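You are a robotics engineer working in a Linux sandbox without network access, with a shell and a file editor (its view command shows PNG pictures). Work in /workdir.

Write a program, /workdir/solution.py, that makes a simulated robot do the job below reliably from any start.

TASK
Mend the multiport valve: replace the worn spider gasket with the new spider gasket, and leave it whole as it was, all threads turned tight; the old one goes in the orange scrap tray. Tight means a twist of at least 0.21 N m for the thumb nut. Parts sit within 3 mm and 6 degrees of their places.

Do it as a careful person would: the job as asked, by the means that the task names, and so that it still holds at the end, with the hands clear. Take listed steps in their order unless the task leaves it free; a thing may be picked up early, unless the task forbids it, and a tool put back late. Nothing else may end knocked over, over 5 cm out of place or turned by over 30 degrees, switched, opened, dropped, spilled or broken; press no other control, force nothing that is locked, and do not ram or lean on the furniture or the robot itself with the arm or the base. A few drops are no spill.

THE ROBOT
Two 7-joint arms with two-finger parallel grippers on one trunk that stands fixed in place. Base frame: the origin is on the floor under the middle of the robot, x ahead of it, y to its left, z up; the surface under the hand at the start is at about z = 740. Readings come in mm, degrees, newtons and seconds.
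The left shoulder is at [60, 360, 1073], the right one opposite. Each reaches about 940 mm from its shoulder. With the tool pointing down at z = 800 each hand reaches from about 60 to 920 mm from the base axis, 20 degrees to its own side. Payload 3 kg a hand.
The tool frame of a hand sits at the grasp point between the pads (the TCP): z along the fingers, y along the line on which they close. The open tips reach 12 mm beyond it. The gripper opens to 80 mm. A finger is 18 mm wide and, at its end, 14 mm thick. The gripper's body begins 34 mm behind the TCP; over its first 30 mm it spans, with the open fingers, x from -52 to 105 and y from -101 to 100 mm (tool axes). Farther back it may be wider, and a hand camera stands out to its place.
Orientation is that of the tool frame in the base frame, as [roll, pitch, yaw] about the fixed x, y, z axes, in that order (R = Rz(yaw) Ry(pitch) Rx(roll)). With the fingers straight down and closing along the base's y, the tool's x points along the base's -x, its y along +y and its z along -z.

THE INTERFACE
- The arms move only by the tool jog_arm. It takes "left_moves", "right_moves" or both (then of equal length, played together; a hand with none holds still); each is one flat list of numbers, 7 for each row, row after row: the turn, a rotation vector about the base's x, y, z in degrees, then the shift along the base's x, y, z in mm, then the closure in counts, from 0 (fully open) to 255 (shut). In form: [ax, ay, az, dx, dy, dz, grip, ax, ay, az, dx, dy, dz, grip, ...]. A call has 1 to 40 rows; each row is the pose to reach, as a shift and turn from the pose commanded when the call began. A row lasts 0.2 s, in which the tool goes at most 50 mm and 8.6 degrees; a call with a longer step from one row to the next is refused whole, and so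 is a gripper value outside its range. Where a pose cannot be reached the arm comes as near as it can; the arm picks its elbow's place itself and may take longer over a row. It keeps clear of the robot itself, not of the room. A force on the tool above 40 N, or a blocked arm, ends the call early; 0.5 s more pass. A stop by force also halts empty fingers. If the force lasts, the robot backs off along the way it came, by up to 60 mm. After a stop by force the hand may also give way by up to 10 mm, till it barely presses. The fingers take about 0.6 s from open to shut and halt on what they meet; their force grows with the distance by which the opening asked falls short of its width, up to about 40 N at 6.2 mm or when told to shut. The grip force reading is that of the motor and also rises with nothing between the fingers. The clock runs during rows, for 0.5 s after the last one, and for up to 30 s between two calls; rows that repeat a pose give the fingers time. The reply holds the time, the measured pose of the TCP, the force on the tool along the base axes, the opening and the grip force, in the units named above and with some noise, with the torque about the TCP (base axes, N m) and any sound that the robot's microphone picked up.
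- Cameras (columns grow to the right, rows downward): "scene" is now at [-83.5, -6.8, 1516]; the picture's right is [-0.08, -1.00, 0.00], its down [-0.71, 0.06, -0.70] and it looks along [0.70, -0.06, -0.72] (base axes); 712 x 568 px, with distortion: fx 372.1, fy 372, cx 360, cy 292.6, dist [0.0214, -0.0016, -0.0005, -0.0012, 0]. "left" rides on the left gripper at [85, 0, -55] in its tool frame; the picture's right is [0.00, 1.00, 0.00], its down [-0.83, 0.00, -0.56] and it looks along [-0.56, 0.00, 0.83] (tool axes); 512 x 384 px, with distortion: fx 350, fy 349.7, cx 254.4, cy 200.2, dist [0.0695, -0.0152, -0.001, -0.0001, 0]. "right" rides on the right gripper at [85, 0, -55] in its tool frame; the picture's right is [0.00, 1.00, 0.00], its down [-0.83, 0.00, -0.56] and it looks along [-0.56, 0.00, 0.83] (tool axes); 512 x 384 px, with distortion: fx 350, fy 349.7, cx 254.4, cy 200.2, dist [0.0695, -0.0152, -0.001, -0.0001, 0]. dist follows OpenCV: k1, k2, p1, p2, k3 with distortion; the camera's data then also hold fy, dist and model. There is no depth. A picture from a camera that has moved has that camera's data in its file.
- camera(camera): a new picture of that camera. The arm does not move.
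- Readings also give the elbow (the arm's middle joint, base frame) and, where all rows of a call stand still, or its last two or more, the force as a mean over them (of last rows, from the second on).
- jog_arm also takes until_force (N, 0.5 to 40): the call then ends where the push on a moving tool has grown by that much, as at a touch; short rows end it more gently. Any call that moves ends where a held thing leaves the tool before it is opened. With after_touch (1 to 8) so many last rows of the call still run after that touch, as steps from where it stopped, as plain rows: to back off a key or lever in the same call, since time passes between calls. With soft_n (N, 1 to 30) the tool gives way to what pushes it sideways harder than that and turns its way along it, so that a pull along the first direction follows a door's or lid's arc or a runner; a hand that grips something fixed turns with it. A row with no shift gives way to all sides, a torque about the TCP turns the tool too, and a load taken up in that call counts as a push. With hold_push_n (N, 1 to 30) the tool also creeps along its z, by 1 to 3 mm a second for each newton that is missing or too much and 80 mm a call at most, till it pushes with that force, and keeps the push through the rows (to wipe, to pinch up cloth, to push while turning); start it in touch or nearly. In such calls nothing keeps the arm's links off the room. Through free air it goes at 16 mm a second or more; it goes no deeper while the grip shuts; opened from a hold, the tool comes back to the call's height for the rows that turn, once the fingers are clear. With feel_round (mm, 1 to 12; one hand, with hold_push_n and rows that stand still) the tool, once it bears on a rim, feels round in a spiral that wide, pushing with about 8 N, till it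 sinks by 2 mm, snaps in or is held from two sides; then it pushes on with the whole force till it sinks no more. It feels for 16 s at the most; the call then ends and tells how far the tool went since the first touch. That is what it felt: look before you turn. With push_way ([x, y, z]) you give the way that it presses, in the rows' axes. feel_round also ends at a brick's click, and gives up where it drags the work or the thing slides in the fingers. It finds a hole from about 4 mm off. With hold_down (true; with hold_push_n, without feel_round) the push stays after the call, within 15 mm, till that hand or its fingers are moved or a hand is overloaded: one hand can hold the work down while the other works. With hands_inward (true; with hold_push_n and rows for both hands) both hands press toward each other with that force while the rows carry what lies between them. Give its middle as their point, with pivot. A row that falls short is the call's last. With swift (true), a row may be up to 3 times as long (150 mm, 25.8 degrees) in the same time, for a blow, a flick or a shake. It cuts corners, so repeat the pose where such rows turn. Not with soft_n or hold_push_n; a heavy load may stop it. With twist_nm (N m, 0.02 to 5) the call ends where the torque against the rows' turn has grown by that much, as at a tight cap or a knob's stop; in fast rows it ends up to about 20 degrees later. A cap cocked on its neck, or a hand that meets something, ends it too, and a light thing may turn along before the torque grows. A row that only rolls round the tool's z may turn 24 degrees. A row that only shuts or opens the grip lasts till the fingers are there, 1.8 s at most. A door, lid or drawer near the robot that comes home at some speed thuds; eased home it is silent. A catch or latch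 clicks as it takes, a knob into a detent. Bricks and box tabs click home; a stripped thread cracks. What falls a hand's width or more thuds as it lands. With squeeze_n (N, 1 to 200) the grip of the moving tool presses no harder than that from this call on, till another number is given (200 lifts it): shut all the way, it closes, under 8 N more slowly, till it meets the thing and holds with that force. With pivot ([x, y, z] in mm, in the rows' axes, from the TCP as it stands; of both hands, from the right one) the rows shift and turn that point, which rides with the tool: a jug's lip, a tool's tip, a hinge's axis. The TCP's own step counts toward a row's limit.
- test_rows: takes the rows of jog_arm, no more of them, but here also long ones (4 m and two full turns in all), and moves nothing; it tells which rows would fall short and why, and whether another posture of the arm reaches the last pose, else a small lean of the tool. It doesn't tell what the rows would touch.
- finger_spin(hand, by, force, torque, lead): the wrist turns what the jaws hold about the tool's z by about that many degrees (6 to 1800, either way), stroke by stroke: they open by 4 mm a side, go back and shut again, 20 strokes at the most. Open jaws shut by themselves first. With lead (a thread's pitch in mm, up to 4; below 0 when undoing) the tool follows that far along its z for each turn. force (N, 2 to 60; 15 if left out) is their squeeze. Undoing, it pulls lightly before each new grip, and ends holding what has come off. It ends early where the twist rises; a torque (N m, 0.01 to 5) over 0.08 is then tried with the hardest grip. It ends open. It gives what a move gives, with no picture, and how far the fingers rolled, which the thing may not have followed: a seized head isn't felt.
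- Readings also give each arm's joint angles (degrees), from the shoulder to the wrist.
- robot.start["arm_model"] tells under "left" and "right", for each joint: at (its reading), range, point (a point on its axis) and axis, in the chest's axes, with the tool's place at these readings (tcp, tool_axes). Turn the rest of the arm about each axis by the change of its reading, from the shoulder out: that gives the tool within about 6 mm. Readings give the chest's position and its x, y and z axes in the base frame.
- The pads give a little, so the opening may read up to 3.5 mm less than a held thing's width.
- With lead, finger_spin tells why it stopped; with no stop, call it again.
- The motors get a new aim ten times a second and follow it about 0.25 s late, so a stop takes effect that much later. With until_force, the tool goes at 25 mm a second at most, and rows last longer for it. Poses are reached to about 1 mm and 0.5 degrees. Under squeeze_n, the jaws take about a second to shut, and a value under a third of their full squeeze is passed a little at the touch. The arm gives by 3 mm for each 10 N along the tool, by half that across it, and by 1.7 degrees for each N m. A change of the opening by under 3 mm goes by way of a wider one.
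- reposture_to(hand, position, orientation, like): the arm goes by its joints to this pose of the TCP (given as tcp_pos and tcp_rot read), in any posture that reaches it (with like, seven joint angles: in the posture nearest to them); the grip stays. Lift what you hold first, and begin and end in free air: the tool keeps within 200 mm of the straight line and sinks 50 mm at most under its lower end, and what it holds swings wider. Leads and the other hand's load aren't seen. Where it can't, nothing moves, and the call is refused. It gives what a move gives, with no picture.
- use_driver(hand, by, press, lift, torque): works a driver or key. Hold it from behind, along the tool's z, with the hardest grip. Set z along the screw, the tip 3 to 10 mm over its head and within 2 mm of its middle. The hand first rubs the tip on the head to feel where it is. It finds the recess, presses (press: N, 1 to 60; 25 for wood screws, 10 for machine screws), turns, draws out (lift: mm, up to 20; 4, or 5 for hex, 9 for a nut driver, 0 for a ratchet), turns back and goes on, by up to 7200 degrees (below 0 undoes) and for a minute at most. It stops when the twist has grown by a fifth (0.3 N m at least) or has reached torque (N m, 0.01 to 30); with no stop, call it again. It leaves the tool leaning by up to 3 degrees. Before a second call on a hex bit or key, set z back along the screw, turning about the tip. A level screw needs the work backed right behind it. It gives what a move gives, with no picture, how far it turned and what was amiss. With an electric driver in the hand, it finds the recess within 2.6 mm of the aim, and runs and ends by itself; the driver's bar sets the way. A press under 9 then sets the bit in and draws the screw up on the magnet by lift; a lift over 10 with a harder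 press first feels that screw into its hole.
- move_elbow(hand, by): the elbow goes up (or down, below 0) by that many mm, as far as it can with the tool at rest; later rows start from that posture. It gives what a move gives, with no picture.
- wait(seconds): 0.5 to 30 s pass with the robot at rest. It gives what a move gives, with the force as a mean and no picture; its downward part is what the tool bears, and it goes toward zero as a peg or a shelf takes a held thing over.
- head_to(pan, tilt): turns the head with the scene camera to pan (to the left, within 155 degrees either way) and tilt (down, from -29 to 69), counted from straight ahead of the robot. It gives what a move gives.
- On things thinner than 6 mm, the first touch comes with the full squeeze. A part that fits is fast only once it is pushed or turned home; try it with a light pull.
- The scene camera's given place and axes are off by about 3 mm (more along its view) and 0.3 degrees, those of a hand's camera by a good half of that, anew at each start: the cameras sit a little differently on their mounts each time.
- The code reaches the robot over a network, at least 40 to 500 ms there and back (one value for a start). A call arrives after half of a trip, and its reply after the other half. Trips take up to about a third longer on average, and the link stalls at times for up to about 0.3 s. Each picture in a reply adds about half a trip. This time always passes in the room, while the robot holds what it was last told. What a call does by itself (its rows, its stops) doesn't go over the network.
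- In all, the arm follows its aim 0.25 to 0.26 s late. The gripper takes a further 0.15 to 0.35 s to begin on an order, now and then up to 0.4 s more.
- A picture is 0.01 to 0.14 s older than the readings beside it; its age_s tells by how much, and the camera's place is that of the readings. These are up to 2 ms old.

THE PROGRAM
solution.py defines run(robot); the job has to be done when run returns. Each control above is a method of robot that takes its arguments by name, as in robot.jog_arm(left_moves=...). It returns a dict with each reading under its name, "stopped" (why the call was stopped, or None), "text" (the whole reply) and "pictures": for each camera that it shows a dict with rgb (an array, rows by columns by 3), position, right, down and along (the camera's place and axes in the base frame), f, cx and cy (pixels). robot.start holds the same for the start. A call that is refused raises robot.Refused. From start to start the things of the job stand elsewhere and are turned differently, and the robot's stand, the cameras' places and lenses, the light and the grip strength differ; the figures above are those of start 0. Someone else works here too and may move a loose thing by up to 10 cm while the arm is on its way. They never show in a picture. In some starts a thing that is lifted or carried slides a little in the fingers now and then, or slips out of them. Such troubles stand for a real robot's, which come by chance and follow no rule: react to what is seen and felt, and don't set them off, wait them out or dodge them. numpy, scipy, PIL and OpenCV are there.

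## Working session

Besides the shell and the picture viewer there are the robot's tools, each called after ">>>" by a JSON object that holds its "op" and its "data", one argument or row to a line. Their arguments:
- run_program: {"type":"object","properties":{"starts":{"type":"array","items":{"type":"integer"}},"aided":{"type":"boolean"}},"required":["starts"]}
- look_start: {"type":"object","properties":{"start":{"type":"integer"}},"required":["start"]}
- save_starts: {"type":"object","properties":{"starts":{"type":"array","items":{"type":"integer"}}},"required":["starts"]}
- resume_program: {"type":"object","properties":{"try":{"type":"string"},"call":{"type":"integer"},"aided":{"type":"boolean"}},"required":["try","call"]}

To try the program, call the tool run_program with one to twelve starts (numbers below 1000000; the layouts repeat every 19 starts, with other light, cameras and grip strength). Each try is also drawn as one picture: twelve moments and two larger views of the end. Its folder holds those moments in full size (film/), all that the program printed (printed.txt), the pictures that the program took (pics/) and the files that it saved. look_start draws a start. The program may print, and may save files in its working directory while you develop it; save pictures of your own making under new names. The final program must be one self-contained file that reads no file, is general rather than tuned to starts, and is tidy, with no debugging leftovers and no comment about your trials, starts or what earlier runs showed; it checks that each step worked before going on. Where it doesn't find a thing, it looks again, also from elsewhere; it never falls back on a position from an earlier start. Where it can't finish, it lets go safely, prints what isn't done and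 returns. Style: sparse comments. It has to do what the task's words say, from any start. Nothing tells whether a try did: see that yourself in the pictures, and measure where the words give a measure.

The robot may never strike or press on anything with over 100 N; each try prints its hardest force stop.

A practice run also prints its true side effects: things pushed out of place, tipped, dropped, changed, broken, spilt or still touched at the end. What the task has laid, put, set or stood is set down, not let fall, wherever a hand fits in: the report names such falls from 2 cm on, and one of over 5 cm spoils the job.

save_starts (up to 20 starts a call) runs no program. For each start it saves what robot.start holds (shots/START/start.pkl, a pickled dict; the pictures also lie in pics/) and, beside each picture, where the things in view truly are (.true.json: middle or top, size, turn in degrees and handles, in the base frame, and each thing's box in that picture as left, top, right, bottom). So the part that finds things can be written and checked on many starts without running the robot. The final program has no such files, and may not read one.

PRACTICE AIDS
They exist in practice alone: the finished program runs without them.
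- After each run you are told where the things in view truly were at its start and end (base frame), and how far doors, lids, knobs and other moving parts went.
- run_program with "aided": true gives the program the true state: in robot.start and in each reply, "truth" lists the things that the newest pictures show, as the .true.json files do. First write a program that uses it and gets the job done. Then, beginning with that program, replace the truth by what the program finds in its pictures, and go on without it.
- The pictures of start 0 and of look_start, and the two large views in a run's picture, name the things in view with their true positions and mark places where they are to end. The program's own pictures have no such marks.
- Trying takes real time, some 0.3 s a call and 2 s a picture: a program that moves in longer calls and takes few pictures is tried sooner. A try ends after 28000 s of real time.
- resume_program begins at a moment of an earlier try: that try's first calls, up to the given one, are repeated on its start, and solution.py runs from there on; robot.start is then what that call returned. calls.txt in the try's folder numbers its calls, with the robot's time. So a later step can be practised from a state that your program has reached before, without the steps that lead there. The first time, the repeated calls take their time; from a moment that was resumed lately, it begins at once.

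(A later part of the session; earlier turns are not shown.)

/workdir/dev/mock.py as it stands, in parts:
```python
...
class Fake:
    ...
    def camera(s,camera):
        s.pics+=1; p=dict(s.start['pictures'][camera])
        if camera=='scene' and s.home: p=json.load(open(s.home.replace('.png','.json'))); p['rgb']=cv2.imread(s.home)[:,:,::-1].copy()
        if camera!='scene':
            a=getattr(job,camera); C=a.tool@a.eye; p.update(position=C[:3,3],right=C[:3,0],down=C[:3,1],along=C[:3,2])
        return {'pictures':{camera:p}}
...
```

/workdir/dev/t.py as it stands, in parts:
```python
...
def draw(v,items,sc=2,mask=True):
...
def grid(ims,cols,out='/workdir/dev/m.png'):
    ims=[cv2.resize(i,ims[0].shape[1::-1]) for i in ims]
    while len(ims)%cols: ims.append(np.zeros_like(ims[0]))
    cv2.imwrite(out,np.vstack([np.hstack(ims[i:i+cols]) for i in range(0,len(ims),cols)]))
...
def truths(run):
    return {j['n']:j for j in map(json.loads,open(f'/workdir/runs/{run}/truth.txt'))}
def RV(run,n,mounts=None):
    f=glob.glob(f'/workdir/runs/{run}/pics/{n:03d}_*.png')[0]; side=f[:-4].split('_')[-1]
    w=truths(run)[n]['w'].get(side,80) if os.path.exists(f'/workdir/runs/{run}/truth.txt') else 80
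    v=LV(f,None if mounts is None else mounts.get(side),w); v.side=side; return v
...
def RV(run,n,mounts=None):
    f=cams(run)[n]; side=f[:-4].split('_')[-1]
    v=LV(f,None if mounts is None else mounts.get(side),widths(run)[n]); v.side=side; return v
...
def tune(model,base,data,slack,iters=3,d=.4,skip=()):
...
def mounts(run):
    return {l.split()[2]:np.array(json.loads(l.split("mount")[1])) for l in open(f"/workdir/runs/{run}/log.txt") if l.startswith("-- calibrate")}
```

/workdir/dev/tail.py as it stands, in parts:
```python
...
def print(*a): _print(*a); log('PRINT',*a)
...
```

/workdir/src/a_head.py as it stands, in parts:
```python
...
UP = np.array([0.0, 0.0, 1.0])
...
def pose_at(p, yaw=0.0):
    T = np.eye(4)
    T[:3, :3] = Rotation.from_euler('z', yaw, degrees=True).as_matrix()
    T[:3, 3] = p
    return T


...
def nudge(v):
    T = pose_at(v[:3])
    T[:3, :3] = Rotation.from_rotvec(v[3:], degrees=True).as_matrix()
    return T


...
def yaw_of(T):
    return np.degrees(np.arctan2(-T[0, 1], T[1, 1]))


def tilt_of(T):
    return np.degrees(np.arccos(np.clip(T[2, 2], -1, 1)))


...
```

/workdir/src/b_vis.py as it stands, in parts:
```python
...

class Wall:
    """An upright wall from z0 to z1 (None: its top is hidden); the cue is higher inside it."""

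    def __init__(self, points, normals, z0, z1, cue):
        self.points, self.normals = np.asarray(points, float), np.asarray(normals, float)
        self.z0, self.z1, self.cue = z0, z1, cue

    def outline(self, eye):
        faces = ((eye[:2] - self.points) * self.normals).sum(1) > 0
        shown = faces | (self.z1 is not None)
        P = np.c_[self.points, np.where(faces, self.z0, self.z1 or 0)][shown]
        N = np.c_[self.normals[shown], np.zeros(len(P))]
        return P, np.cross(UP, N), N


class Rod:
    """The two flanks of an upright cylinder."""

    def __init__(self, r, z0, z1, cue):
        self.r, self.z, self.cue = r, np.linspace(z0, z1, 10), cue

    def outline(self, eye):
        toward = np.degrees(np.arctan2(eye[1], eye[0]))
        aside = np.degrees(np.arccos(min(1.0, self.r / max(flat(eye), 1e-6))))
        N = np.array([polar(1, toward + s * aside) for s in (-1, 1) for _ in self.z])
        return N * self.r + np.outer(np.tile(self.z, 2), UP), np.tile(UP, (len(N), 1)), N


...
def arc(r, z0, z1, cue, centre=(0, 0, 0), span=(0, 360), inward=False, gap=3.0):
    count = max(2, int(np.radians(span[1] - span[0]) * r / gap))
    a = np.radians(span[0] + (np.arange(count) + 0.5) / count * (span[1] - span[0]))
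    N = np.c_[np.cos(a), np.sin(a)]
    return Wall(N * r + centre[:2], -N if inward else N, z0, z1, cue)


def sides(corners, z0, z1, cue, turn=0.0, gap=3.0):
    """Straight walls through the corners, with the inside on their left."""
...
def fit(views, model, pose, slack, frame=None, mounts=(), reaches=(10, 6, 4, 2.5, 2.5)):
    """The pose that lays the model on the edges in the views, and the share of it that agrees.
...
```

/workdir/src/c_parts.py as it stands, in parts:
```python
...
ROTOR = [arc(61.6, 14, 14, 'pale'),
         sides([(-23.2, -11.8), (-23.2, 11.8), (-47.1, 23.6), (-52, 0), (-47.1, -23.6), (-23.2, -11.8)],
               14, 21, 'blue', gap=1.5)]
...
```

```bash
cd /workdir; grep -E '^(--|!!|==)|heard|left the' runs/018_start0/log.txt | grep -v 'spot\|vacancy\|calibrate' | cut -c1-200 | sed -n '28,140p'
```

```text
== park cover
-- regard cover slide [ 1.75 -0.37 -0.06] [-0.34  0.17 -0.03] q [0.86 0.85 0.88 0.85 0.87 0.88 0.85]  | est-true [ 0.36 -0.74  0.66] dyaw -0.1 true [767.0, -709.0, 823.0] yaw 0.0 tilt 0
== CHECKPOINT 5 call 112
== pick rotor
-- reach_for rotor [ 680.46 -110.39  807.29] yaw 0.0 tilt 0.0 
== park rotor
-- regard rotor slide [ 0.73 -0.12 -0.65] [-0.06 -0.32  0.01] q [0.52 0.52 0.52 0.53 0.46 0.52 0.52]  | est-true [ 0.41 -1.73  0.75] dyaw -0.1 true [620.0, -300.0, 843.0] yaw 0.0 tilt 0
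== CHECKPOINT 6 call 123
== pick worn gasket
-- reach_for worn gasket [ 680.46 -110.39  800.29] yaw 144.0 tilt 0.0  | est-true [-0.54 -0.39 -0.21] dyaw 0.0 true [681.0, -110.0, 804.0] yaw 0.0 tilt 0
== scrap worn gasket
-- locate scrap tray [701.6  289.5  740.59] yaw -0.0 tilt 0.1  | est-true [ 1.61 -0.48  1.09] dyaw -0.0 true [700.0, 290.0, 752.0] yaw 0.0 tilt 0
-- regard worn gasket slide [ 0.45 -0.33 -0.13] [0.01 0.59 0.08] q [0.84 0.86 0.86 0.84 0.85 0.86 0.85]  | est-true [0.47 0.64 0.11] dyaw -0.2 true [702.0, 289.0, 808.0] yaw 144.0 tilt 0
-- locate worn gasket [703.72 287.5  744.24] yaw -0.3 tilt 0.2  | est-true [ 1.74 -0.5   0.74] dyaw -0.3 true [702.0, 288.0, 747.0] yaw 144.0 tilt 0
== CHECKPOINT 7 call 141
== pick new gasket
-- locate new gasket [ 659.98 -496.36  760.56] yaw 41.6 tilt 0.1  | est-true [-0.02 -0.36  1.06] dyaw -0.4 true [660.0, -496.0, 763.0] yaw -30.0 tilt 0
-- reach_for new gasket [ 659.8  -496.26  760.84] yaw -174.4 tilt 0.1  | est-true [-0.19 -0.26  1.34] dyaw -0.4 true [660.0, -496.0, 763.0] yaw -30.0 tilt 0
== seat new gasket
-- regard new gasket slide [0. 0. 0.] [0. 0. 0.] q [0.31 0.31 0.38 0.26 0.35 0.3  0.28]  | est-true [-0.37 -0.66  0.4 ] dyaw -0.1 true [661.0, -308.0, 874.0] yaw 72.0 tilt 0
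-- sink new gasket True off [0.23 0.1  0.11]
== CHECKPOINT 8 call 162
== pick rotor
-- locate rotor [ 618.29 -299.4   741.49] yaw -0.3 tilt 0.2  | est-true [-1.85 -0.45  1.49] dyaw -0.3 true [620.0, -299.0, 782.0] yaw 0.0 tilt 0
-- reach_for rotor [ 619.91 -299.96  739.82] yaw -2.3 tilt 0.8  | est-true [-0.61 -1.25 -0.18] dyaw -2.3 true [620.0, -299.0, 782.0] yaw 0.0 tilt 0
== seat rotor
-- regard rotor slide [ 1.51 -0.15  0.48] [-0.02 -1.63  0.43] q [0.54 0.53 0.51 0.54 0.51 0.51 0.51]  | est-true [-0.12 -3.96  0.94] dyaw -2.5 true [681.0, -107.0, 884.0] yaw 2.0 tilt 0
-- sink rotor True off [ 0.31 -2.24  0.67]
== CHECKPOINT 9 call 178
== pick cover
-- locate cover [ 749.47 -710.73  739.94] yaw 0.6 tilt 0.1  | est-true [ 0.45 -0.55  0.45] dyaw -0.4 true [765.0, -710.0, 763.0] yaw 1.0 tilt 0
!! MISHAP in reach_for the cover is no longer where it was
== recover cover
== pick cover
-- locate cover [ 744.51 -778.66  740.15] yaw 1.0 tilt 0.0  | est-true [-0.5  -0.36  0.65] dyaw 0.0 true [761.0, -778.0, 763.0] yaw 1.0 tilt 0
-- reach_for cover [ 744.48 -778.59  740.16] yaw 1.0 tilt 0.0  | est-true [-0.54 -0.29  0.67] dyaw 0.0 true [761.0, -778.0, 763.0] yaw 1.0 tilt 0
== seat cover
     >> stopped in row 7 (right hand): the held thing left the tool; the commanded pose is now the measured one
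!! MISHAP in seat the cover has slipped out
== recover cover
== pick cover
-- locate cover [ 748.61 -781.82  739.9 ] yaw -2.0 tilt 0.0  | est-true [-0.4  -0.36  0.4 ] dyaw 0.0 true [765.0, -782.0, 763.0] yaw -2.0 tilt 0
-- reach_for cover [ 748.3  -781.72  740.18] yaw -2.0 tilt 0.0  | est-true [-0.71 -0.29  0.69] dyaw -0.0 true [765.0, -782.0, 763.0] yaw -2.0 tilt 0
== seat cover
-- regard cover slide [ 1.23 -0.41 -0.51] [ 0.09 -0.01  0.47] q [0.62 0.25 0.62 0.62 0.62 0.62 0.62]  | est-true [-0.66 -0.55  0.69] dyaw -0.3 true [696.0, -110.0, 913.0] yaw 0.0 tilt 0
-- sink cover True off [0.24 0.27 0.15]
== CHECKPOINT 10 call 212
== pick thumb nut 1
-- locate thumb nut 1 [ 739.32 -300.49  740.29] yaw 24.0 tilt 0.0  | est-true [ 0.32 -0.49  0.29] dyaw 13.0 true [739.0, -300.0, 757.0] yaw -19.0 tilt 0
-- reach_for thumb nut 1 [ 739.3  -300.26  740.4 ] yaw -6.0 tilt 0.0  | est-true [ 0.3  -0.26  0.4 ] dyaw 13.0 true [739.0, -300.0, 757.0] yaw -19.0 tilt 0
== seat thumb nut 1
-- regard thumb nut 1 slide [-0.88 -0.36  0.65] [ 0.   -0.44  0.  ] q [0.95 0.95 0.95 0.95 0.95 0.96 0.95]  | est-true [ 0.52 -0.48  1.05] dyaw 13.9 true [773.0, -111.0, 879.0] yaw -14.0 tilt 0
-- sink thumb nut 1 True off [-0.39  0.02  1.05]
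== screw thumb nut 1
== CHECKPOINT 11 call 251
== pick thumb nut 2
-- locate thumb nut 2 [ 759.98 -371.2   740.32] yaw -0.0 tilt 0.0  | est-true [-0.02 -0.2   0.32] dyaw -3.0 true [760.0, -371.0, 757.0] yaw 3.0 tilt 0
-- reach_for thumb nut 2 [ 760.15 -371.22  740.6 ] yaw -0.0 tilt 0.0  | est-true [ 0.15 -0.22  0.6 ] dyaw -3.0 true [760.0, -371.0, 757.0] yaw 3.0 tilt 0
== seat thumb nut 2
-- regard thumb nut 2 slide [ 0.64 -0.5  -1.09] [ 0.04 -0.42  0.  ] q [0.88 0.8  0.86 0.86 0.8  0.89 0.81]  | est-true [ 0.86 -0.14  1.19] dyaw -3.2 true [627.0, -35.0, 880.0] yaw 33.0 tilt 0
-- sink thumb nut 2 True off [-0.07  0.09  1.6 ]
== screw thumb nut 2
== CHECKPOINT 12 call 290
== pick thumb nut 3
-- locate thumb nut 3 [580.53 129.5  740.33] yaw 24.0 tilt 0.0  | est-true [ 0.53 -0.5   0.33] dyaw 11.0 true [580.0, 130.0, 757.0] yaw 43.0 tilt 0
-- reach_for thumb nut 3 [580.39 129.49 740.61] yaw 54.0 tilt 0.0  | est-true [ 0.39 -0.51  0.61] dyaw 11.0 true [580.0, 130.0, 757.0] yaw 43.0 tilt 0
== seat thumb nut 3
-- regard thumb nut 3 slide [ 0.33 -0.34 -1.49] [ 0.04 -0.89  0.  ] q [0.94 0.94 0.94 0.95 0.92 0.94 0.92]  | est-true [-0.3  -1.29  2.39] dyaw 11.2 true [628.0, -186.0, 879.0] yaw 49.0 tilt 0
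-- sink thumb nut 3 True off [-0.56 -0.58  2.2 ]
== screw thumb nut 3
== CHECKPOINT 13 call 330
== pick handle
-- locate handle [662.   109.28 740.18] yaw 44.5 tilt 0.0  | est-true [ 0.34 -0.96  0.2 ] dyaw -0.5 true [636.0, 85.0, 752.0] yaw 45.0 tilt 0
-- reach_for handle [661.99 109.34 740.12] yaw 44.5 tilt 0.0  | est-true [ 0.33 -0.9   0.14] dyaw -0.5 true [636.0, 85.0, 752.0] yaw 45.0 tilt 0
== seat handle
-- regard handle slide [ 1.5  -0.17 -1.34] [-0.   -0.66  0.3 ] q [1.   1.   0.97 0.97 0.97 0.97 0.96]  | est-true [-1.56 -0.05  0.76] dyaw -0.2 true [646.0, -111.0, 917.0] yaw 0.0 tilt 0
-- sink handle True off [-1.14 -0.29  0.97]
== CHECKPOINT 14 call 348
```

```bash
cd /workdir && sed -n '/== pick handle/,$p' runs/018_start2/log.txt | cut -c1-210 | grep -v 'right_m=28'
```

```text
== pick handle
#20 65.0 jog right_m=16 p[729.4 -110.0 923.5] r[179.8 2.7 179.7] F[-0.6 -0.1 -0.9] Mz0.02 w45.1 g0.1 j7 26.4
#21 66.1 jog right_m=2 p[728.3 -111.0 923.3] r[-179.7 3.2 -179.8] F[0.3 0.4 -0.8] Mz0.01 w45.1 g0.1 j7 26.3
#22 67.3 jog right_m=2 p[728.5 -110.0 924.4] r[179.8 3.2 -179.8] F[-0.3 0.4 0.2] Mz-0.01 w45.1 g0.1 j7 26.1
#23 69.6 jog right_m=8,until_f=5 p[727.7 -109.5 892.8] r[179.8 3.2 -179.8] F[0.0 -0.1 -0.3] Mz0.01 w45.1 g0.1 j7 26.5
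-- reach_for handle [ 729.03 -110.31  877.69] yaw -0.0 tilt 3.0  | est-true [-1.55 -0.29  0.79] dyaw -0.0 true [694.0, -110.0, 887.0] yaw 0.0 tilt 3
#24 71.5 jog right_m=1 p[727.9 -110.0 893.0] r[179.8 3.2 179.8] F[-0.3 -0.1 -0.1] Mz0.03 w25.9 g40.5 j7 26.9
#25 73.5 jog right_m=5,until_f=15 p[727.8 -109.4 915.1] r[179.8 3.3 179.8] F[0.3 0.4 -0.7] Mz-0.02 w25.9 g40.0 j7 26.6
== park handle
-- vacancy handle [ 689.02 -480.3   740.19] yaw 45.0 tilt 0.0
#26 78.8 jog right_m=21 p[687.6 -479.3 814.8] r[179.7 0.0 -135.0] F[0.4 -0.5 -1.7] Mz0.01 w25.9 g40.3 j7 -49.4
#27 78.8 cam camera=right
-- regard handle slide [-0.44  0.05  0.9 ] [ 0.01 -0.   -0.2 ] q [1.   1.   1.   1.   1.   1.   0.99]  | est-true [-0.5  -0.48  0.39] dyaw 0.2 true [663.0, -504.0, 811.0] yaw 45.0 tilt 0
#28 80.6 jog right_m=2 p[689.2 -480.7 805.3] r[-179.6 0.0 -135.5] F[-0.7 0.4 -1.2] Mz0.02 w26.0 g0.1 j7 -48.4
#29 81.7 jog right_m=18,until_f=3.5 p[689.5 -480.3 803.2] r[179.7 0.1 -135.5] F[0.3 0.5 -0.7] Mz0.0 w0.0 g30.9 j7 -48.9
     >> stopped in row 3 (right hand): the held thing left the tool; the commanded pose is now the measured one
!! MISHAP in park the handle has slipped out
PRINT Trouble: the handle has slipped out.
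== recover handle
#30 83.2 jog right_m=1 p[689.5 -479.4 802.9] r[-179.9 0.0 -135.5] F[-0.7 0.6 0.1] Mz-0.03 w45.1 g0.1 j7 -48.5
#31 84.5 jog right_m=3 p[689.4 -479.8 832.5] r[-179.8 0.1 -135.5] F[0.3 0.2 0.1] Mz0.0 w45.1 g0.1 j7 -49.0
== pick handle
#32 87.1 jog right_m=9 p[646.1 -471.8 888.7] r[180.0 0.0 169.2] F[-0.1 -0.1 0.2] Mz0.03 w80.0 g0.1 j7 0.5
#33 87.1 cam camera=right
-- spot handle [ 692.43 -477.85  739.85] yaw 44.6 tilt 0.1 q [0.94 0.38 0.58 0.42]
-- locate handle [ 692.43 -477.85  739.85] yaw 44.6 tilt 0.1  | est-true [-1.21 -0.14 -0.19] dyaw -0.4 true [668.0, -503.0, 752.0] yaw 45.0 tilt 0
#34 92.6 jog right_m=11 p[691.4 -478.1 784.7] r[-179.7 0.0 -135.3] F[0.7 0.2 0.0] Mz-0.01 w44.7 g0.0 j7 -48.0
#35 92.6 cam camera=right
#36 94.3 jog right_m=2 p[693.3 -478.1 785.8] r[179.6 0.0 -135.8] F[-0.4 0.4 0.3] Mz0.02 w44.7 g0.1 j7 -48.1
#37 95.6 jog right_m=2 p[692.6 -477.9 785.3] r[-179.7 0.0 -135.8] F[-0.4 1.3 -0.3] Mz0.01 w44.7 g0.0 j7 -47.6
#38 98.0 jog right_m=8,until_f=5 p[692.3 -477.9 754.3] r[-179.7 0.0 -135.8] F[-1.2 -0.5 0.2] Mz0.0 w44.7 g0.0 j7 -47.2
-- reach_for handle [ 692.55 -477.95  739.71] yaw 44.3 tilt 0.1  | est-true [-1.22 -0.09 -0.3 ] dyaw -0.7 true [668.0, -503.0, 752.0] yaw 45.0 tilt 0
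#39 99.9 jog right_m=1 p[692.3 -477.9 754.3] r[-179.7 0.0 -135.8] F[-0.4 0.3 0.5] Mz0.0 w25.7 g40.3 j7 -47.1
#40 101.5 jog right_m=4,until_f=15 p[692.6 -478.0 775.1] r[-179.7 0.0 -135.8] F[-0.6 0.7 -1.0] Mz-0.01 w25.7 g40.4 j7 -47.5
== park handle
-- vacancy handle [ 689.02 -480.3   740.19] yaw 45.0 tilt 0.0
#41 102.9 jog right_m=3 p[689.2 -479.3 816.4] r[-179.8 -0.1 -134.8] F[-0.6 0.0 -1.4] Mz0.0 w25.7 g39.7 j7 -49.1
#42 102.9 cam camera=right
-- regard handle slide [ 0.38  0.04 -0.52] [-0.02 -0.23 -0.47] q [1. 1. 1. 1. 1. 1. 1.]  | est-true [-1.24 -1.29  0.33] dyaw -0.3 true [665.0, -504.0, 814.0] yaw 46.0 tilt 0
#43 104.6 jog right_m=2 p[689.5 -479.4 803.8] r[-179.8 -0.1 -135.3] F[-1.0 -0.1 -0.5] Mz-0.04 w25.7 g39.8 j7 -48.5
#44 105.8 jog right_m=2 p[689.3 -480.7 803.4] r[179.8 -0.4 -135.8] F[0.2 0.3 -0.7] Mz0.01 w25.7 g39.9 j7 -48.2
#45 109.4 jog right_m=18,until_f=3.5 p[687.7 -480.9 754.4] r[179.8 -0.4 -135.8] F[-0.5 -0.1 0.3] Mz0.01 w25.7 g40.6 j7 -47.6
     >> stopped in row 14 (right hand): the force on the tool changed by as much as was asked; the commanded pose now lies on the row's line, as far along as the tool got
#46 110.8 jog right_m=1 p[688.9 -481.0 754.6] r[179.8 -0.4 -135.8] F[0.5 -1.1 0.4] Mz-0.02 w44.5 g0.0 j7 -47.6
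#47 112.4 jog right_m=4 p[688.8 -481.5 786.1] r[179.9 -0.4 -135.8] F[-0.2 -0.1 0.2] Mz0.0 w44.5 g0.1 j7 -48.0
== CHECKPOINT 1 call 47
== pick thumb nut 1
#48 116.6 jog right_m=17 p[823.0 -112.5 899.2] r[179.9 0.1 -150.2] F[0.8 -0.5 -0.2] Mz-0.02 w40.7 g0.1 j7 -9.1
#49 117.8 jog right_m=2 p[820.2 -110.4 899.0] r[179.9 0.2 -150.2] F[0.3 0.4 0.4] Mz0.0 w40.7 g0.0 j7 -8.7
#50 119.0 jog right_m=2 p[821.0 -109.5 899.3] r[-179.6 -0.1 -149.6] F[0.7 -1.2 0.0] Mz-0.02 w40.7 g0.0 j7 -9.1
#51 121.4 jog right_m=8,until_f=5 p[821.9 -108.3 867.1] r[-179.6 -0.1 -149.6] F[0.4 -0.6 1.0] Mz-0.02 w40.7 g0.0 j7 -9.1
-- reach_for thumb nut 1 [ 821.02 -110.34  843.18] yaw 30.0 tilt 0.0  | est-true [-0.97 -0.34  7.18] dyaw -0.0 true [822.0, -110.0, 853.0] yaw 0.0 tilt 0
#52 122.5 jog right_m=1 p[823.0 -109.8 867.4] r[-179.5 -0.1 -149.7] F[2.4 -1.7 0.7] Mz-0.01 w28.6 g39.7 j7 -9.1
== unscrew thumb nut 1
#53 123.4 jog right_m=1 p[823.0 -109.8 867.4] r[-179.5 -0.1 -149.7] F[1.9 -1.0 -0.6] Mz0.0 w28.6 g40.2 j7 -9.1
#54 129.4 jog right_m=20 p[823.3 -109.4 868.5] r[-180.0 -0.3 33.5] F[5.4 1.0 -0.2] Mz0.0 w28.7 g40.6 j7 -187.8
#62 186.8 jog right_m=4,until_f=5 p[822.3 -109.5 869.7] r[179.8 -0.3 33.9] F[2.2 -1.4 -0.8] Mz0.02 w28.6 g39.9 j7 -189.0
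     >> stopped in row 3 (right hand): the force on the tool changed by as much as was asked; the commanded pose now lies on the row's line, as far along as the tool got
#63 187.7 jog right_m=1 p[822.2 -109.7 869.7] r[-179.9 -0.6 33.5] F[9.6 -1.0 -0.4] Mz0.01 w28.6 g40.2 j7 -188.6
#65 197.2 jog right_m=4,until_f=5 p[821.3 -109.1 870.6] r[-179.7 -0.5 33.2] F[3.0 -0.2 1.9] Mz-0.04 w28.6 g39.9 j7 -188.2
     >> stopped in row 4 (right hand): the force on the tool changed by as much as was asked; the commanded pose now lies on the row's line, as far along as the tool got
#66 198.1 jog right_m=1 p[821.7 -109.4 869.6] r[-179.9 -0.6 33.0] F[6.8 1.6 -0.1] Mz0.02 w28.6 g40.2 j7 -187.8
#68 208.2 jog right_m=4,until_f=5 p[821.0 -110.1 869.3] r[180.0 -0.7 33.1] F[4.0 1.6 0.0] Mz0.0 w28.5 g39.8 j7 -187.7
     >> stopped in row 4 (right hand): the force on the tool changed by as much as was asked; the commanded pose now lies on the row's line, as far along as the tool got
#69 209.1 jog right_m=1 p[820.9 -110.1 869.4] r[-179.8 -0.7 32.7] F[8.1 3.9 -0.3] Mz0.0 w28.5 g40.0 j7 -187.3
#71 219.0 jog right_m=4,until_f=5 p[821.1 -110.3 872.1] r[180.0 -0.8 32.9] F[3.3 0.8 -0.2] Mz0.01 w28.6 g39.8 j7 -187.2
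     >> stopped in row 4 (right hand): the force on the tool changed by as much as was asked; the commanded pose now lies on the row's line, as far along as the tool got
#72 219.9 jog right_m=1 p[821.2 -110.4 869.6] r[180.0 -0.9 32.9] F[7.1 2.3 -0.7] Mz-0.01 w28.6 g39.8 j7 -187.2
#74 229.4 jog right_m=4,until_f=5 p[820.6 -109.8 871.4] r[179.9 -0.2 33.2] F[4.9 2.2 -2.3] Mz0.02 w28.6 g40.0 j7 -187.7
#75 230.8 jog right_m=3,until_f=15 p[819.8 -111.1 886.2] r[-180.0 0.1 33.0] F[0.1 0.2 -0.6] Mz-0.01 w28.6 g40.2 j7 -187.7
== park thumb nut 1
-- vacancy thumb nut 1 [639.02  49.7  740.19] yaw -30.0 tilt 0.0
#76 239.4 jog right_m=39 p[637.4 49.1 825.7] r[179.9 0.6 150.2] F[0.4 -0.1 -0.4] Mz0.0 w28.5 g39.9 j7 61.9
#77 239.4 cam camera=right
-- regard thumb nut 1 slide [0.3  0.59 0.18] [-0.09 -0.48 -0.  ] q [0.88 0.87 0.9  0.89 0.89 0.89 0.87]  | est-true [-0.44  0.71  0.51] dyaw -13.8 true [638.0, 49.0, 818.0] yaw 104.0 tilt 2
#78 241.3 jog right_m=2 p[639.0 49.3 814.6] r[-180.0 -0.5 149.7] F[-0.4 -0.4 -0.2] Mz0.0 w28.5 g39.9 j7 61.5
#79 245.1 jog right_m=19,until_f=3.5 p[639.4 48.9 764.8] r[-180.0 -0.5 149.7] F[-0.1 -0.4 0.5] Mz-0.01 w28.5 g39.7 j7 61.3
     >> stopped in row 15 (right hand): the force on the tool changed by as much as was asked; the commanded pose now lies on the row's line, as far along as the tool got
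#80 246.4 jog right_m=1 p[638.6 49.4 764.9] r[-180.0 -0.5 149.7] F[0.2 -0.1 0.5] Mz0.0 w41.3 g0.1 j7 61.3
#81 248.0 jog right_m=4 p[639.2 48.6 796.6] r[-180.0 -0.5 149.7] F[0.0 -0.6 1.4] Mz0.03 w41.3 g0.1 j7 61.4
== CHECKPOINT 2 call 81
== pick thumb nut 2
#82 252.0 jog right_m=16 p[676.1 -35.3 899.6] r[-179.6 0.1 -150.0] F[0.4 -0.1 0.1] Mz0.02 w41.3 g0.0 j7 -0.7
#83 254.6 jog right_m=9,until_f=5 p[676.1 -35.2 866.9] r[179.7 -0.1 -150.0] F[-0.2 -0.6 0.0] Mz-0.02 w41.3 g0.1 j7 -1.2
-- reach_for thumb nut 2 [676.28 -34.92 843.19] yaw 30.0 tilt 0.0  | est-true [-0.72  0.07  7.19] dyaw -0.0 true [677.0, -35.0, 853.0] yaw 0.0 tilt 0
#84 255.9 jog right_m=1 p[676.3 -35.3 867.2] r[179.8 -0.1 -150.0] F[-0.4 0.0 0.3] Mz0.01 w28.7 g39.7 j7 -1.1
== unscrew thumb nut 2
#85 256.9 jog right_m=1 p[676.3 -35.3 867.2] r[179.8 -0.1 -150.0] F[0.8 -1.3 0.3] Mz-0.01 w28.7 g40.0 j7 -1.1
#86 262.6 jog right_m=20 p[677.6 -34.4 868.1] r[179.6 -0.2 43.3] F[6.0 1.8 -0.3] Mz0.02 w28.1 g40.0 j7 -177.5
#94 319.7 jog right_m=4,until_f=5 p[676.7 -34.8 871.5] r[179.6 -0.1 43.2] F[4.4 0.3 -1.7] Mz0.0 w28.7 g40.1 j7 -175.5
#95 321.0 jog right_m=3,until_f=15 p[676.5 -35.5 886.6] r[179.9 0.0 42.8] F[2.0 -2.5 0.1] Mz0.02 w27.9 g39.1 j7 -175.8
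== park thumb nut 2
-- vacancy thumb nut 2 [639.02 129.7  740.19] yaw 60.0 tilt 0.0
#96 323.3 jog right_m=32 p[677.6 -34.4 886.2] r[178.0 0.5 13.8] F[-1.2 -4.1 0.2] Mz0.04 w27.8 g40.1 j7 -148.4
     >> stopped in row 7 (right hand): the force on the tool passed its limit at 50 N (the readings are from after the stop); the commanded pose is now the measured one
!! MISHAP in park the right hand has met something on its way
PRINT Trouble: the right hand has met something on its way.
== recover thumb nut 2
#97 324.8 jog right_m=3 p[676.4 -31.1 916.7] r[-179.8 0.3 14.0] F[-1.2 0.5 -0.3] Mz0.01 w0.0 g27.0 j7 -150.1
     >> stopped in row 3 (right hand): the held thing left the tool; the commanded pose is now the measured one
!! MISHAP in recover the thumb nut 2 has slipped out
PRINT Not done: the thumb nut 2 has slipped out.
```

View /workdir/runs/018_start0/film.png

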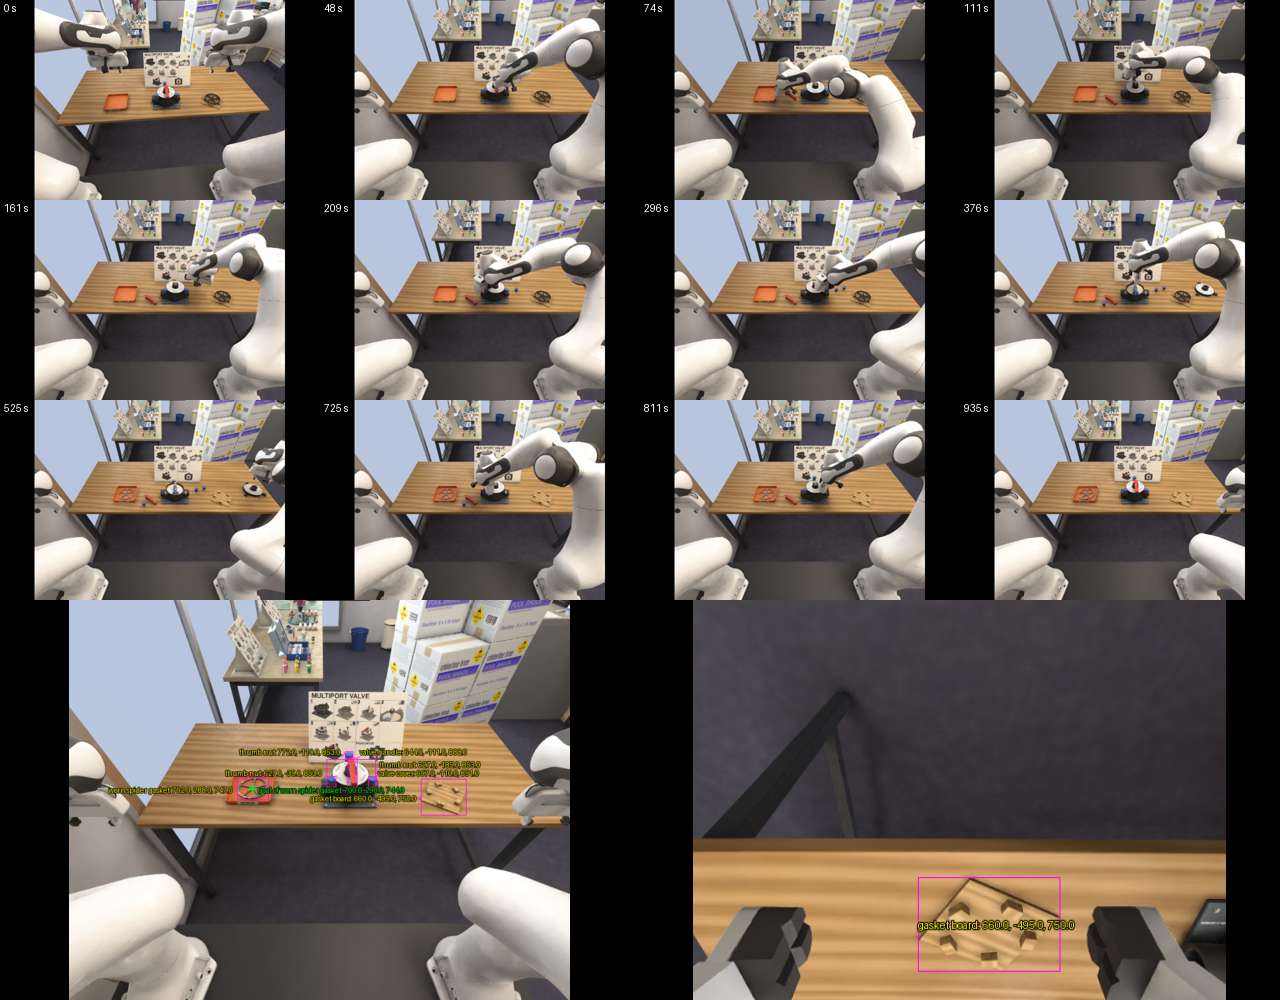

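```bash
cd /workdir && cat > solution.py <<'E'
def run(robot):
    r=robot.camera(camera='right')
    print(robot.start['right_tcp_pos'],robot.start['right_grip_width'],[(o['centre'],o['yaw'],o['tilt']) for o in r['truth'] if 'nut' in o['name']])
E
for s in 12 17 0; do grep -A12 -E '== (pick|park|seat) rotor' runs/018_start$s/log.txt | grep -E 'cam |^--' | cut -c1-170 | head -14; echo; done
```

```text
-- reach_for rotor [780.26 -59.22 807.1 ] yaw 0.0 tilt 0.0 
-- vacancy rotor [ 760.26 -699.22  740.1 ] yaw 0.0 tilt 0.0
#140 460.5 cam camera=right
-- regard rotor slide [0.63 0.96 0.47] [-0.39  0.07 -0.01] q [0.46 0.46 0.46 0.46 0.44 0.46 0.42]  | est-true [-0.7  -2.18  0.24] dyaw 0.2 true [759.0, -698.0, 842.0] yaw
--
#186 550.9 cam camera=right
-- spot rotor [ 760.11 -694.86  741.21] yaw 1.4 tilt 0.1 q [0.83 0.16 0.13 0.11]
-- locate rotor [ 760.11 -694.86  741.21] yaw 1.4 tilt 0.1  | est-true [-1.98  2.17  1.21] dyaw 1.4 true [762.0, -697.0, 782.0] yaw 0.0 tilt 0
#188 559.0 cam camera=right
#192 565.5 cam camera=right
-- spot rotor [ 760.   -695.14  741.09] yaw 1.4 tilt 0.2 q [0.82 0.17 0.13 0.11]
-- locate rotor [ 760.   -695.14  741.09] yaw 1.4 tilt 0.2  | est-true [-2.1   1.91  1.09] dyaw 1.4 true [762.0, -697.0, 782.0] yaw 0.0 tilt 0
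#194 573.7 cam camera=right
#198 580.2 cam camera=right

-- reach_for rotor [680.16  39.89 807.3 ] yaw -0.1 tilt 0.0 
-- vacancy rotor [680.16 639.89 740.3 ] yaw -0.1 tilt 0.0
#119 388.1 cam camera=left
-- regard rotor slide [ 3.17 -1.19 -5.37] [ 0.47  0.77 -0.14] q [0.44 0.39 0.45 0.38 0.47 0.44 0.39]  | est-true [-1.6   3.98  6.08] dyaw -0.1 true [680.0, 641.0, 842.0] 
--
#164 476.7 cam camera=left
-- spot rotor [679.53 634.9  741.52] yaw -0.9 tilt 0.4 q [0.88 0.2  0.18 0.13]
-- locate rotor [679.53 634.9  741.52] yaw -0.9 tilt 0.4  | est-true [-2.75 -1.17  1.52] dyaw -0.9 true [682.0, 636.0, 782.0] yaw 0.0 tilt 0
#166 484.5 cam camera=left
#170 490.6 cam camera=left
-- spot rotor [679.99 634.79 741.29] yaw -1.0 tilt 0.3 q [0.87 0.21 0.17 0.13]
-- locate rotor [679.99 634.79 741.29] yaw -1.0 tilt 0.3  | est-true [-2.26 -1.28  1.29] dyaw -1.0 true [682.0, 636.0, 782.0] yaw 0.0 tilt 0
#172 498.6 cam camera=left
#176 504.7 cam camera=left

-- reach_for rotor [ 680.46 -110.39  807.29] yaw 0.0 tilt 0.0 
-- vacancy rotor [ 620.46 -300.39  740.29] yaw 0.0 tilt 0.0
#119 385.2 cam camera=right
-- regard rotor slide [ 0.73 -0.12 -0.65] [-0.06 -0.32  0.01] q [0.52 0.52 0.52 0.53 0.46 0.52 0.52]  | est-true [ 0.41 -1.73  0.75] dyaw -0.1 true [620.0, -300.0, 843.0]
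--
#164 475.2 cam camera=right
-- spot rotor [ 618.29 -299.4   741.49] yaw -0.3 tilt 0.2 q [0.84 0.22 0.23 0.18]
-- locate rotor [ 618.29 -299.4   741.49] yaw -0.3 tilt 0.2  | est-true [-1.85 -0.45  1.49] dyaw -0.3 true [620.0, -299.0, 782.0] yaw 0.0 tilt 0
#166 482.6 cam camera=right
-- reach_for rotor [ 619.91 -299.96  739.82] yaw -2.3 tilt 0.8  | est-true [-0.61 -1.25 -0.18] dyaw -2.3 true [620.0, -299.0, 782.0] yaw 0.0 tilt 0
#173 493.3 cam camera=right
-- regard rotor slide [ 1.51 -0.15  0.48] [-0.02 -1.63  0.43] q [0.54 0.53 0.51 0.54 0.51 0.51 0.51]  | est-true [-0.12 -3.96  0.94] dyaw -2.5 true [681.0, -107.0, 884.0]
-- sink rotor True off [ 0.31 -2.24  0.67]
```

>>> {"op": "resume_program", "data": {
  "try": "018_start2",
  "call": 95,
  "aided": true
}}

```text
start 2: the program ran to its end; ended at 319 s after 1 calls; force stops 0; side effects: mv nut is still touched; picture: runs/019_start2/film.png
truly, at the start (base frame, mm): new spider gasket middle [840.0, -533.0, 763.0], turned -65.0 degrees; valve cover middle [746.0, -110.0, 851.0], turned -90.0 degrees; valve handle middle [694.0, -110.0, 887.0], turned -90.0 degrees; thumb nut middle [822.0, -110.0, 853.0], turned -90.0 degrees; thumb nut middle [677.0, -35.0, 853.0], turned -90.0 degrees; thumb nut middle [677.0, -186.0, 853.0], turned -90.0 degrees; scrap top [750.0, 290.0, 744.0], turned -90.0 degrees
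truly, at the end (base frame, mm): new spider gasket middle [840.0, -533.0, 763.0], turned -65.0 degrees; valve rotor middle [730.0, -110.0, 849.0], turned -90.0 degrees; valve cover middle [746.0, -110.0, 851.0], turned -90.0 degrees; valve handle middle [662.0, -506.0, 752.0], turned -44.0 degrees; thumb nut middle [639.0, 50.0, 757.0], turned 14.0 degrees; thumb nut middle [677.0, -35.0, 860.0], turned 145.0 degrees; thumb nut middle [677.0, -186.0, 853.0], turned -90.0 degrees; scrap top [750.0, 290.0, 744.0], turned -90.0 degrees; orange scrap tray middle [750.0, 290.0, 752.0], turned -90.0 degrees; leaflet middle [1031.0, -155.0, 873.0], turned -82.0 degrees
[676.5, -35.4, 886.0] 28.1 [([639.0, 50.0, 757.0], 14.0, 0), ([677.0, -35.0, 860.0], 145.0, 0), ([677.0, -186.0, 853.0], -90.0, 0)]
```

```bash
cd /workdir && cat >> dev/t.py <<'E'
OFF={'handle':(-36,0,12),'cover':(16,0,23.5),'rotor':(0,0,42),'nut':(0,0,17),'worn':(0,0,3.5),'new':(0,0,3.5)}
def tpose(run,n,key,near=None):
    c=[o for o in truths(run)[n]['truth'] if key in o['name'] and 'centre' in o]
    if near is not None: c.sort(key=lambda o:np.linalg.norm(np.array(o['centre'])-near))
    o=c[0]; return pose_at(o['centre'],o['yaw']+90)@pose_at(-np.array(OFF[key],float))
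E
cat > dev/w3.py <<'E'
exec(open('/workdir/dev/t.py').read())
ims=[]
for run,n in (('018_start12',186),('018_start12',188),('018_start12',140),('018_start17',164),('018_start17',166),('018_start17',119)):
    v=RV(run,n,mounts(run)); ims.append(draw(v,[(ROTOR,tpose(run,n,'rotor'))],sc=2)[:768,150:900])
grid(ims,3)
E
python3 dev/w3.py
```

```text
(no output)
```

View /workdir/dev/m.png

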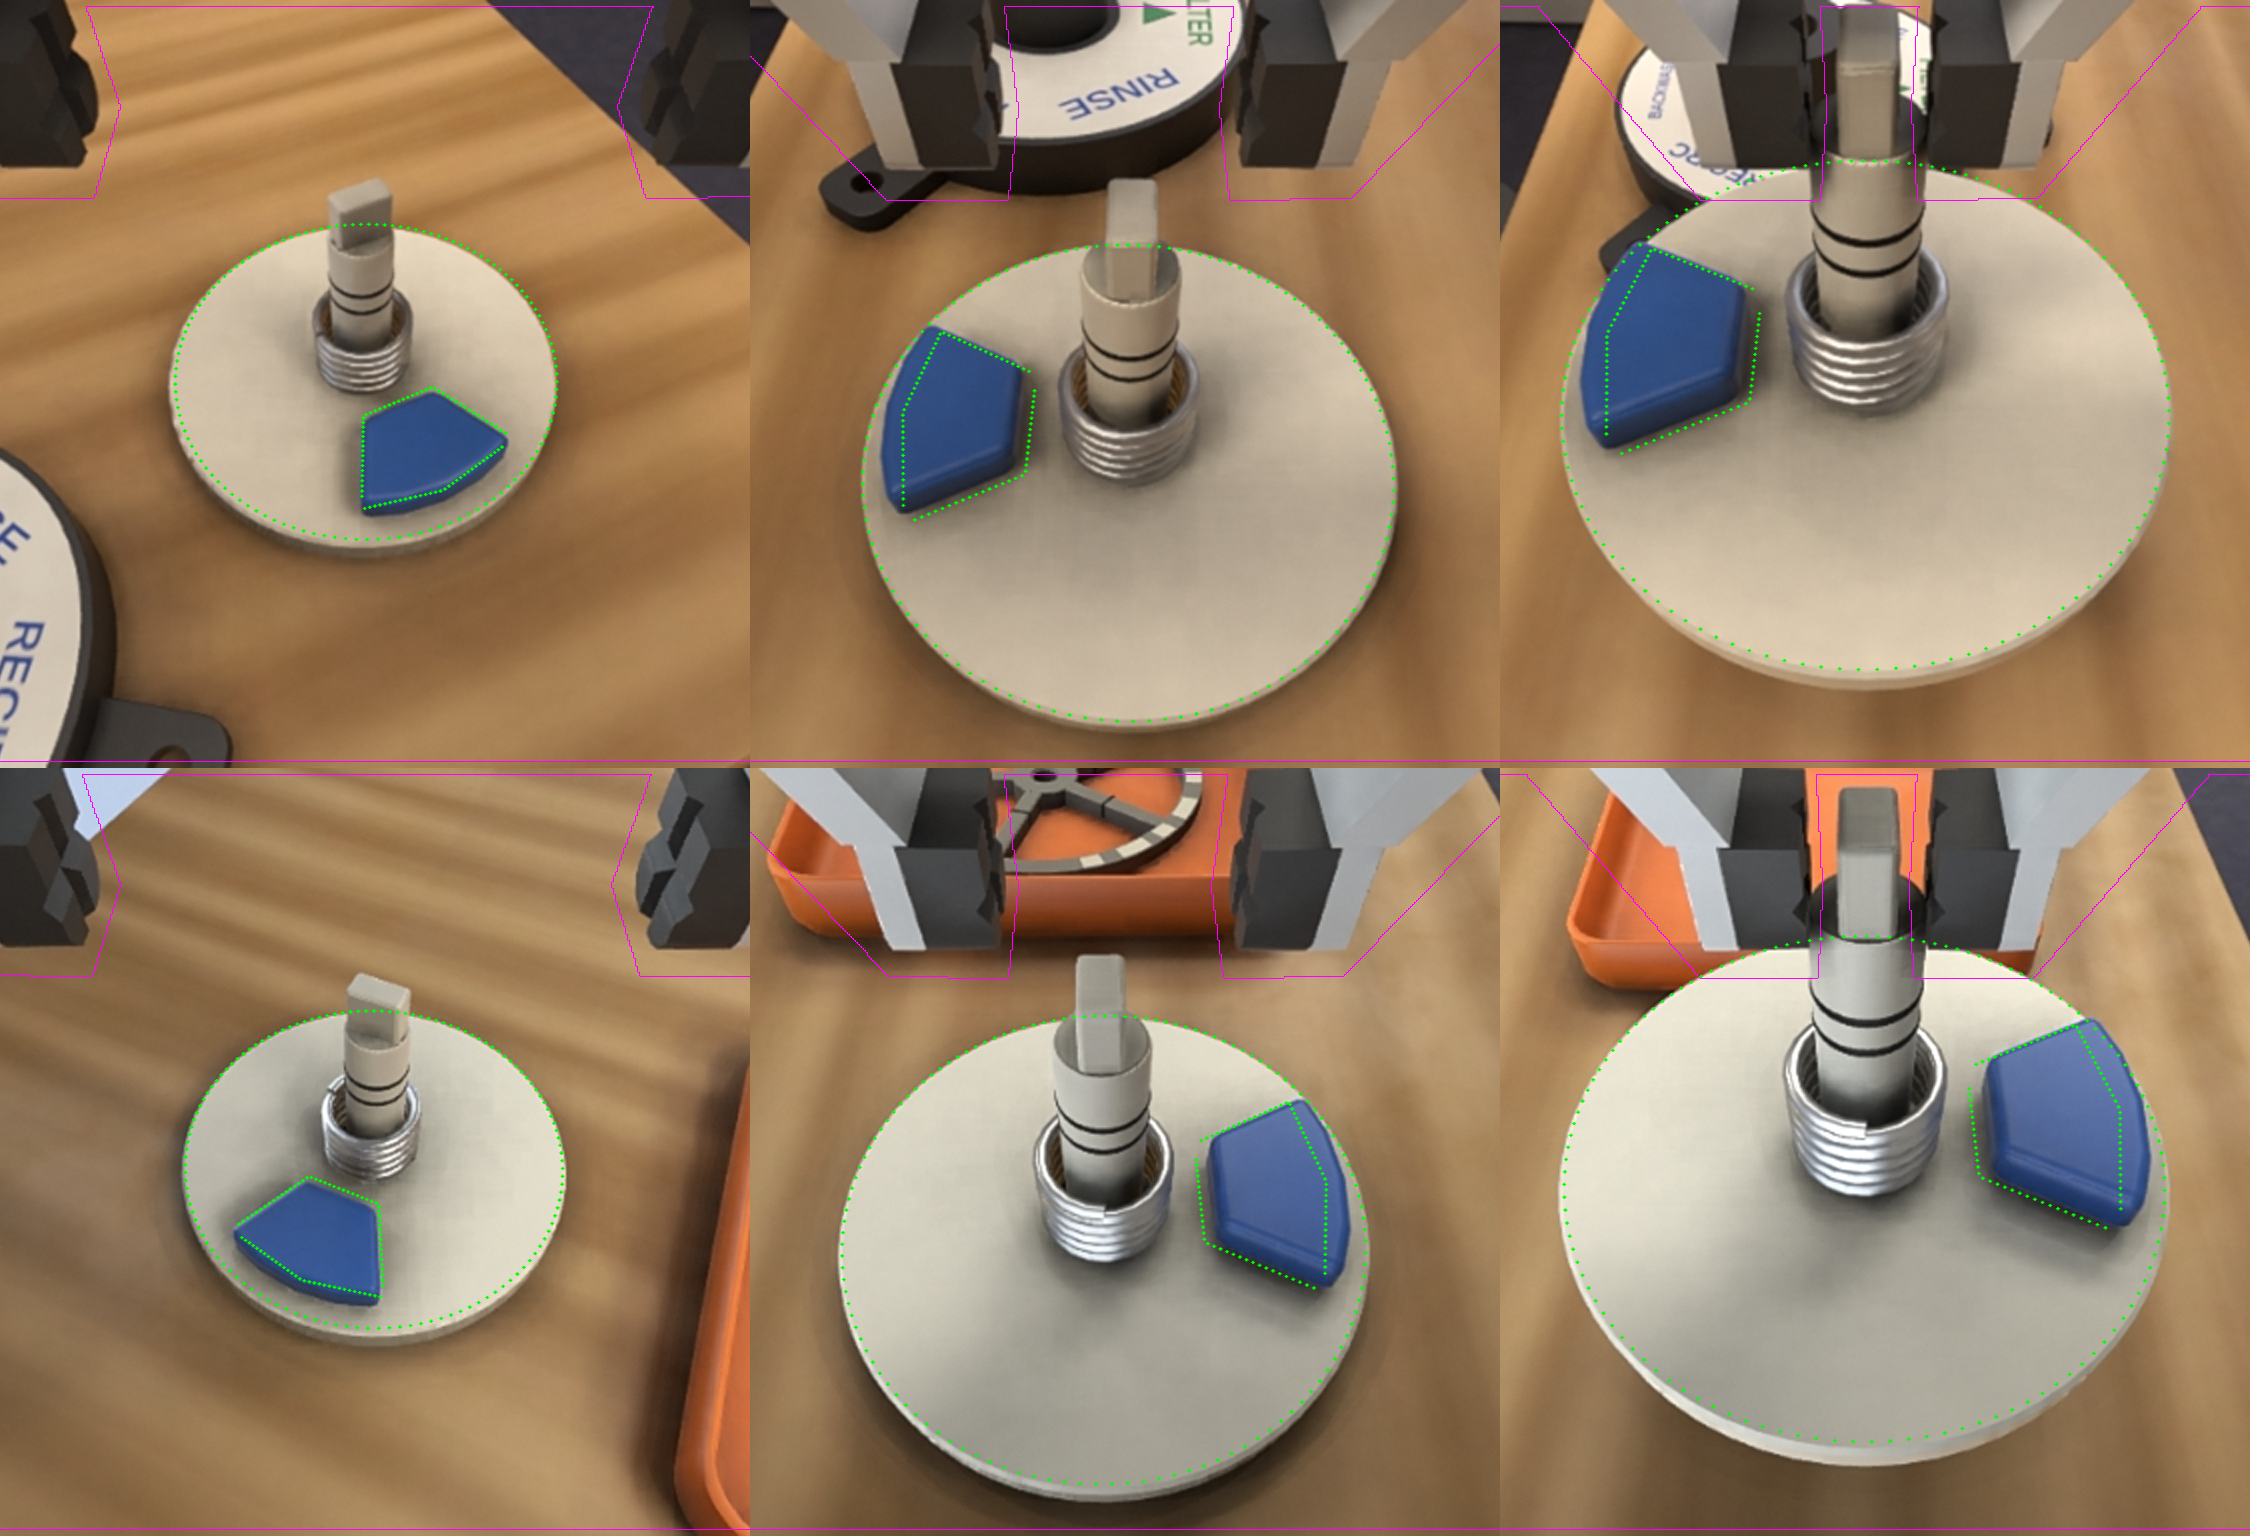

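```bash
cd /workdir && python3 - <<'E'
s=open('src/b_vis.py').read()
old=s[s.index('class Wall:'):s.index('class Rod:')]
new='''class Wall:
    """An upright wall from z0 to z1 (None: that edge is left out); the cue is higher inside it."""

    def __init__(self, points, normals, z0, z1, cue):
        self.points, self.normals = np.asarray(points, float), np.asarray(normals, float)
        self.z0, self.z1, self.cue = z0, z1, cue

    def outline(self, eye):
        """Points on its silhouette, with the way along it and the way out."""
        faces = ((eye[:2] - self.points) * self.normals).sum(1) > 0
        P, N = np.zeros((0, 3)), np.zeros((0, 3))
        for z, outward in ((self.z0, -1), (self.z1, 1)):
            if z is not None:
                shown = faces != ((eye[2] - z) * outward > 0)
                P = np.vstack([P, np.c_[self.points, np.full(len(faces), z)][shown]])
                N = np.vstack([N, np.c_[self.normals, np.zeros(len(faces))][shown]])
        return P, np.cross(UP, N), N


'''
s=s.replace(old,new)
open('src/b_vis.py','w').write(s)
E
cat > dev/w4.py <<'E'
exec(open('/workdir/dev/t.py').read())
def rot(r=61.6,z=14,x0=-25.5,y0=11.5,x1=-50,y1=23.6,x2=-55,z0=14,z1=21):
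    return [arc(r,None,z,'pale',gap=2),sides([(x0,-y0),(x0,y0),(x1,y1),(x2,0),(x1,-y1),(x0,-y0)],z0,z1,'blue',gap=1.5)]
data=[]
for run,ns in (('018_start12',(186,188,140)),('018_start17',(164,166,119)),('018_start0',(119,164,166,173))):
    M=mounts(run)
    for n in ns: data.append(([RV(run,n,M)],tpose(run,n,'rotor')))
base=dict(r=61.6,z=14,x0=-25.5,y0=11.5,x1=-50,y1=23.6,x2=-55,z0=14,z1=21)
b=tune(rot,base,data,(.5,.5,.3,.2,.2,.4),iters=5,d=.6)
for vs,T in data:
    P,q=fit(vs,rot(**b),T@nudge([2,-2,0,0,0,2]),(4,4,3,1,1,4)); print((P-T)[:3,3],round(yaw_of(P)-yaw_of(T),1),round(tilt_of(P),1),round(q,2))
grid([draw(vs[0],[(rot(**b),fit(vs,rot(**b),T,(4,4,.5,.3,.3,4))[0])],sc=2)[:768,150:900] for vs,T in data[:6]],3)
E
python3 dev/w4.py
```

```text
{'r': 62.8, 'z': 12.8, 'x0': -25.58, 'y0': 11.58, 'x1': -48.8, 'y1': 23.06, 'x2': -54.51, 'z0': 14.64, 'z1': 22.2} 0.341
{'r': 62.66, 'z': 12.57, 'x0': -25.41, 'y0': 12.33, 'x1': -47.6, 'y1': 22.91, 'x2': -53.31, 'z0': 14.9, 'z1': 22.45} 0.281
{'r': 62.7, 'z': 12.33, 'x0': -25.53, 'y0': 12.1, 'x1': -47.39, 'y1': 22.9, 'x2': -52.11, 'z0': 14.78, 'z1': 22.56} 0.27
{'r': 62.82, 'z': 12.15, 'x0': -25.54, 'y0': 11.97, 'x1': -47.4, 'y1': 22.92, 'x2': -53.31, 'z0': 14.69, 'z1': 22.57} 0.267
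{'r': 62.88, 'z': 12.06, 'x0': -25.55, 'y0': 11.9, 'x1': -47.4, 'y1': 22.89, 'x2': -52.11, 'z0': 14.53, 'z1': 22.59} 0.267
[ 0.4   1.09 -0.35] 0.1 0.2 0.84
[0.22 0.76 0.  ] -0.3 0.2 0.77
[ 0.04  0.49 -0.51] -0.4 0.0 0.73
[-0.46 -0.26 -0.13] -0.0 0.7 0.88
[0.   0.19 0.08] -0.0 0.1 0.82
[0.05 0.47 0.75] 0.1 0.4 0.75
[ 0.24 -0.58 -0.12] -0.4 0.3 0.75
[ 0.89 -0.2  -0.33] -0.4 0.2 0.84
[ 0.71 -0.21 -0.17] -0.4 0.1 0.77
[-0.03 -1.16  0.65] 0.1 0.3 0.74
```

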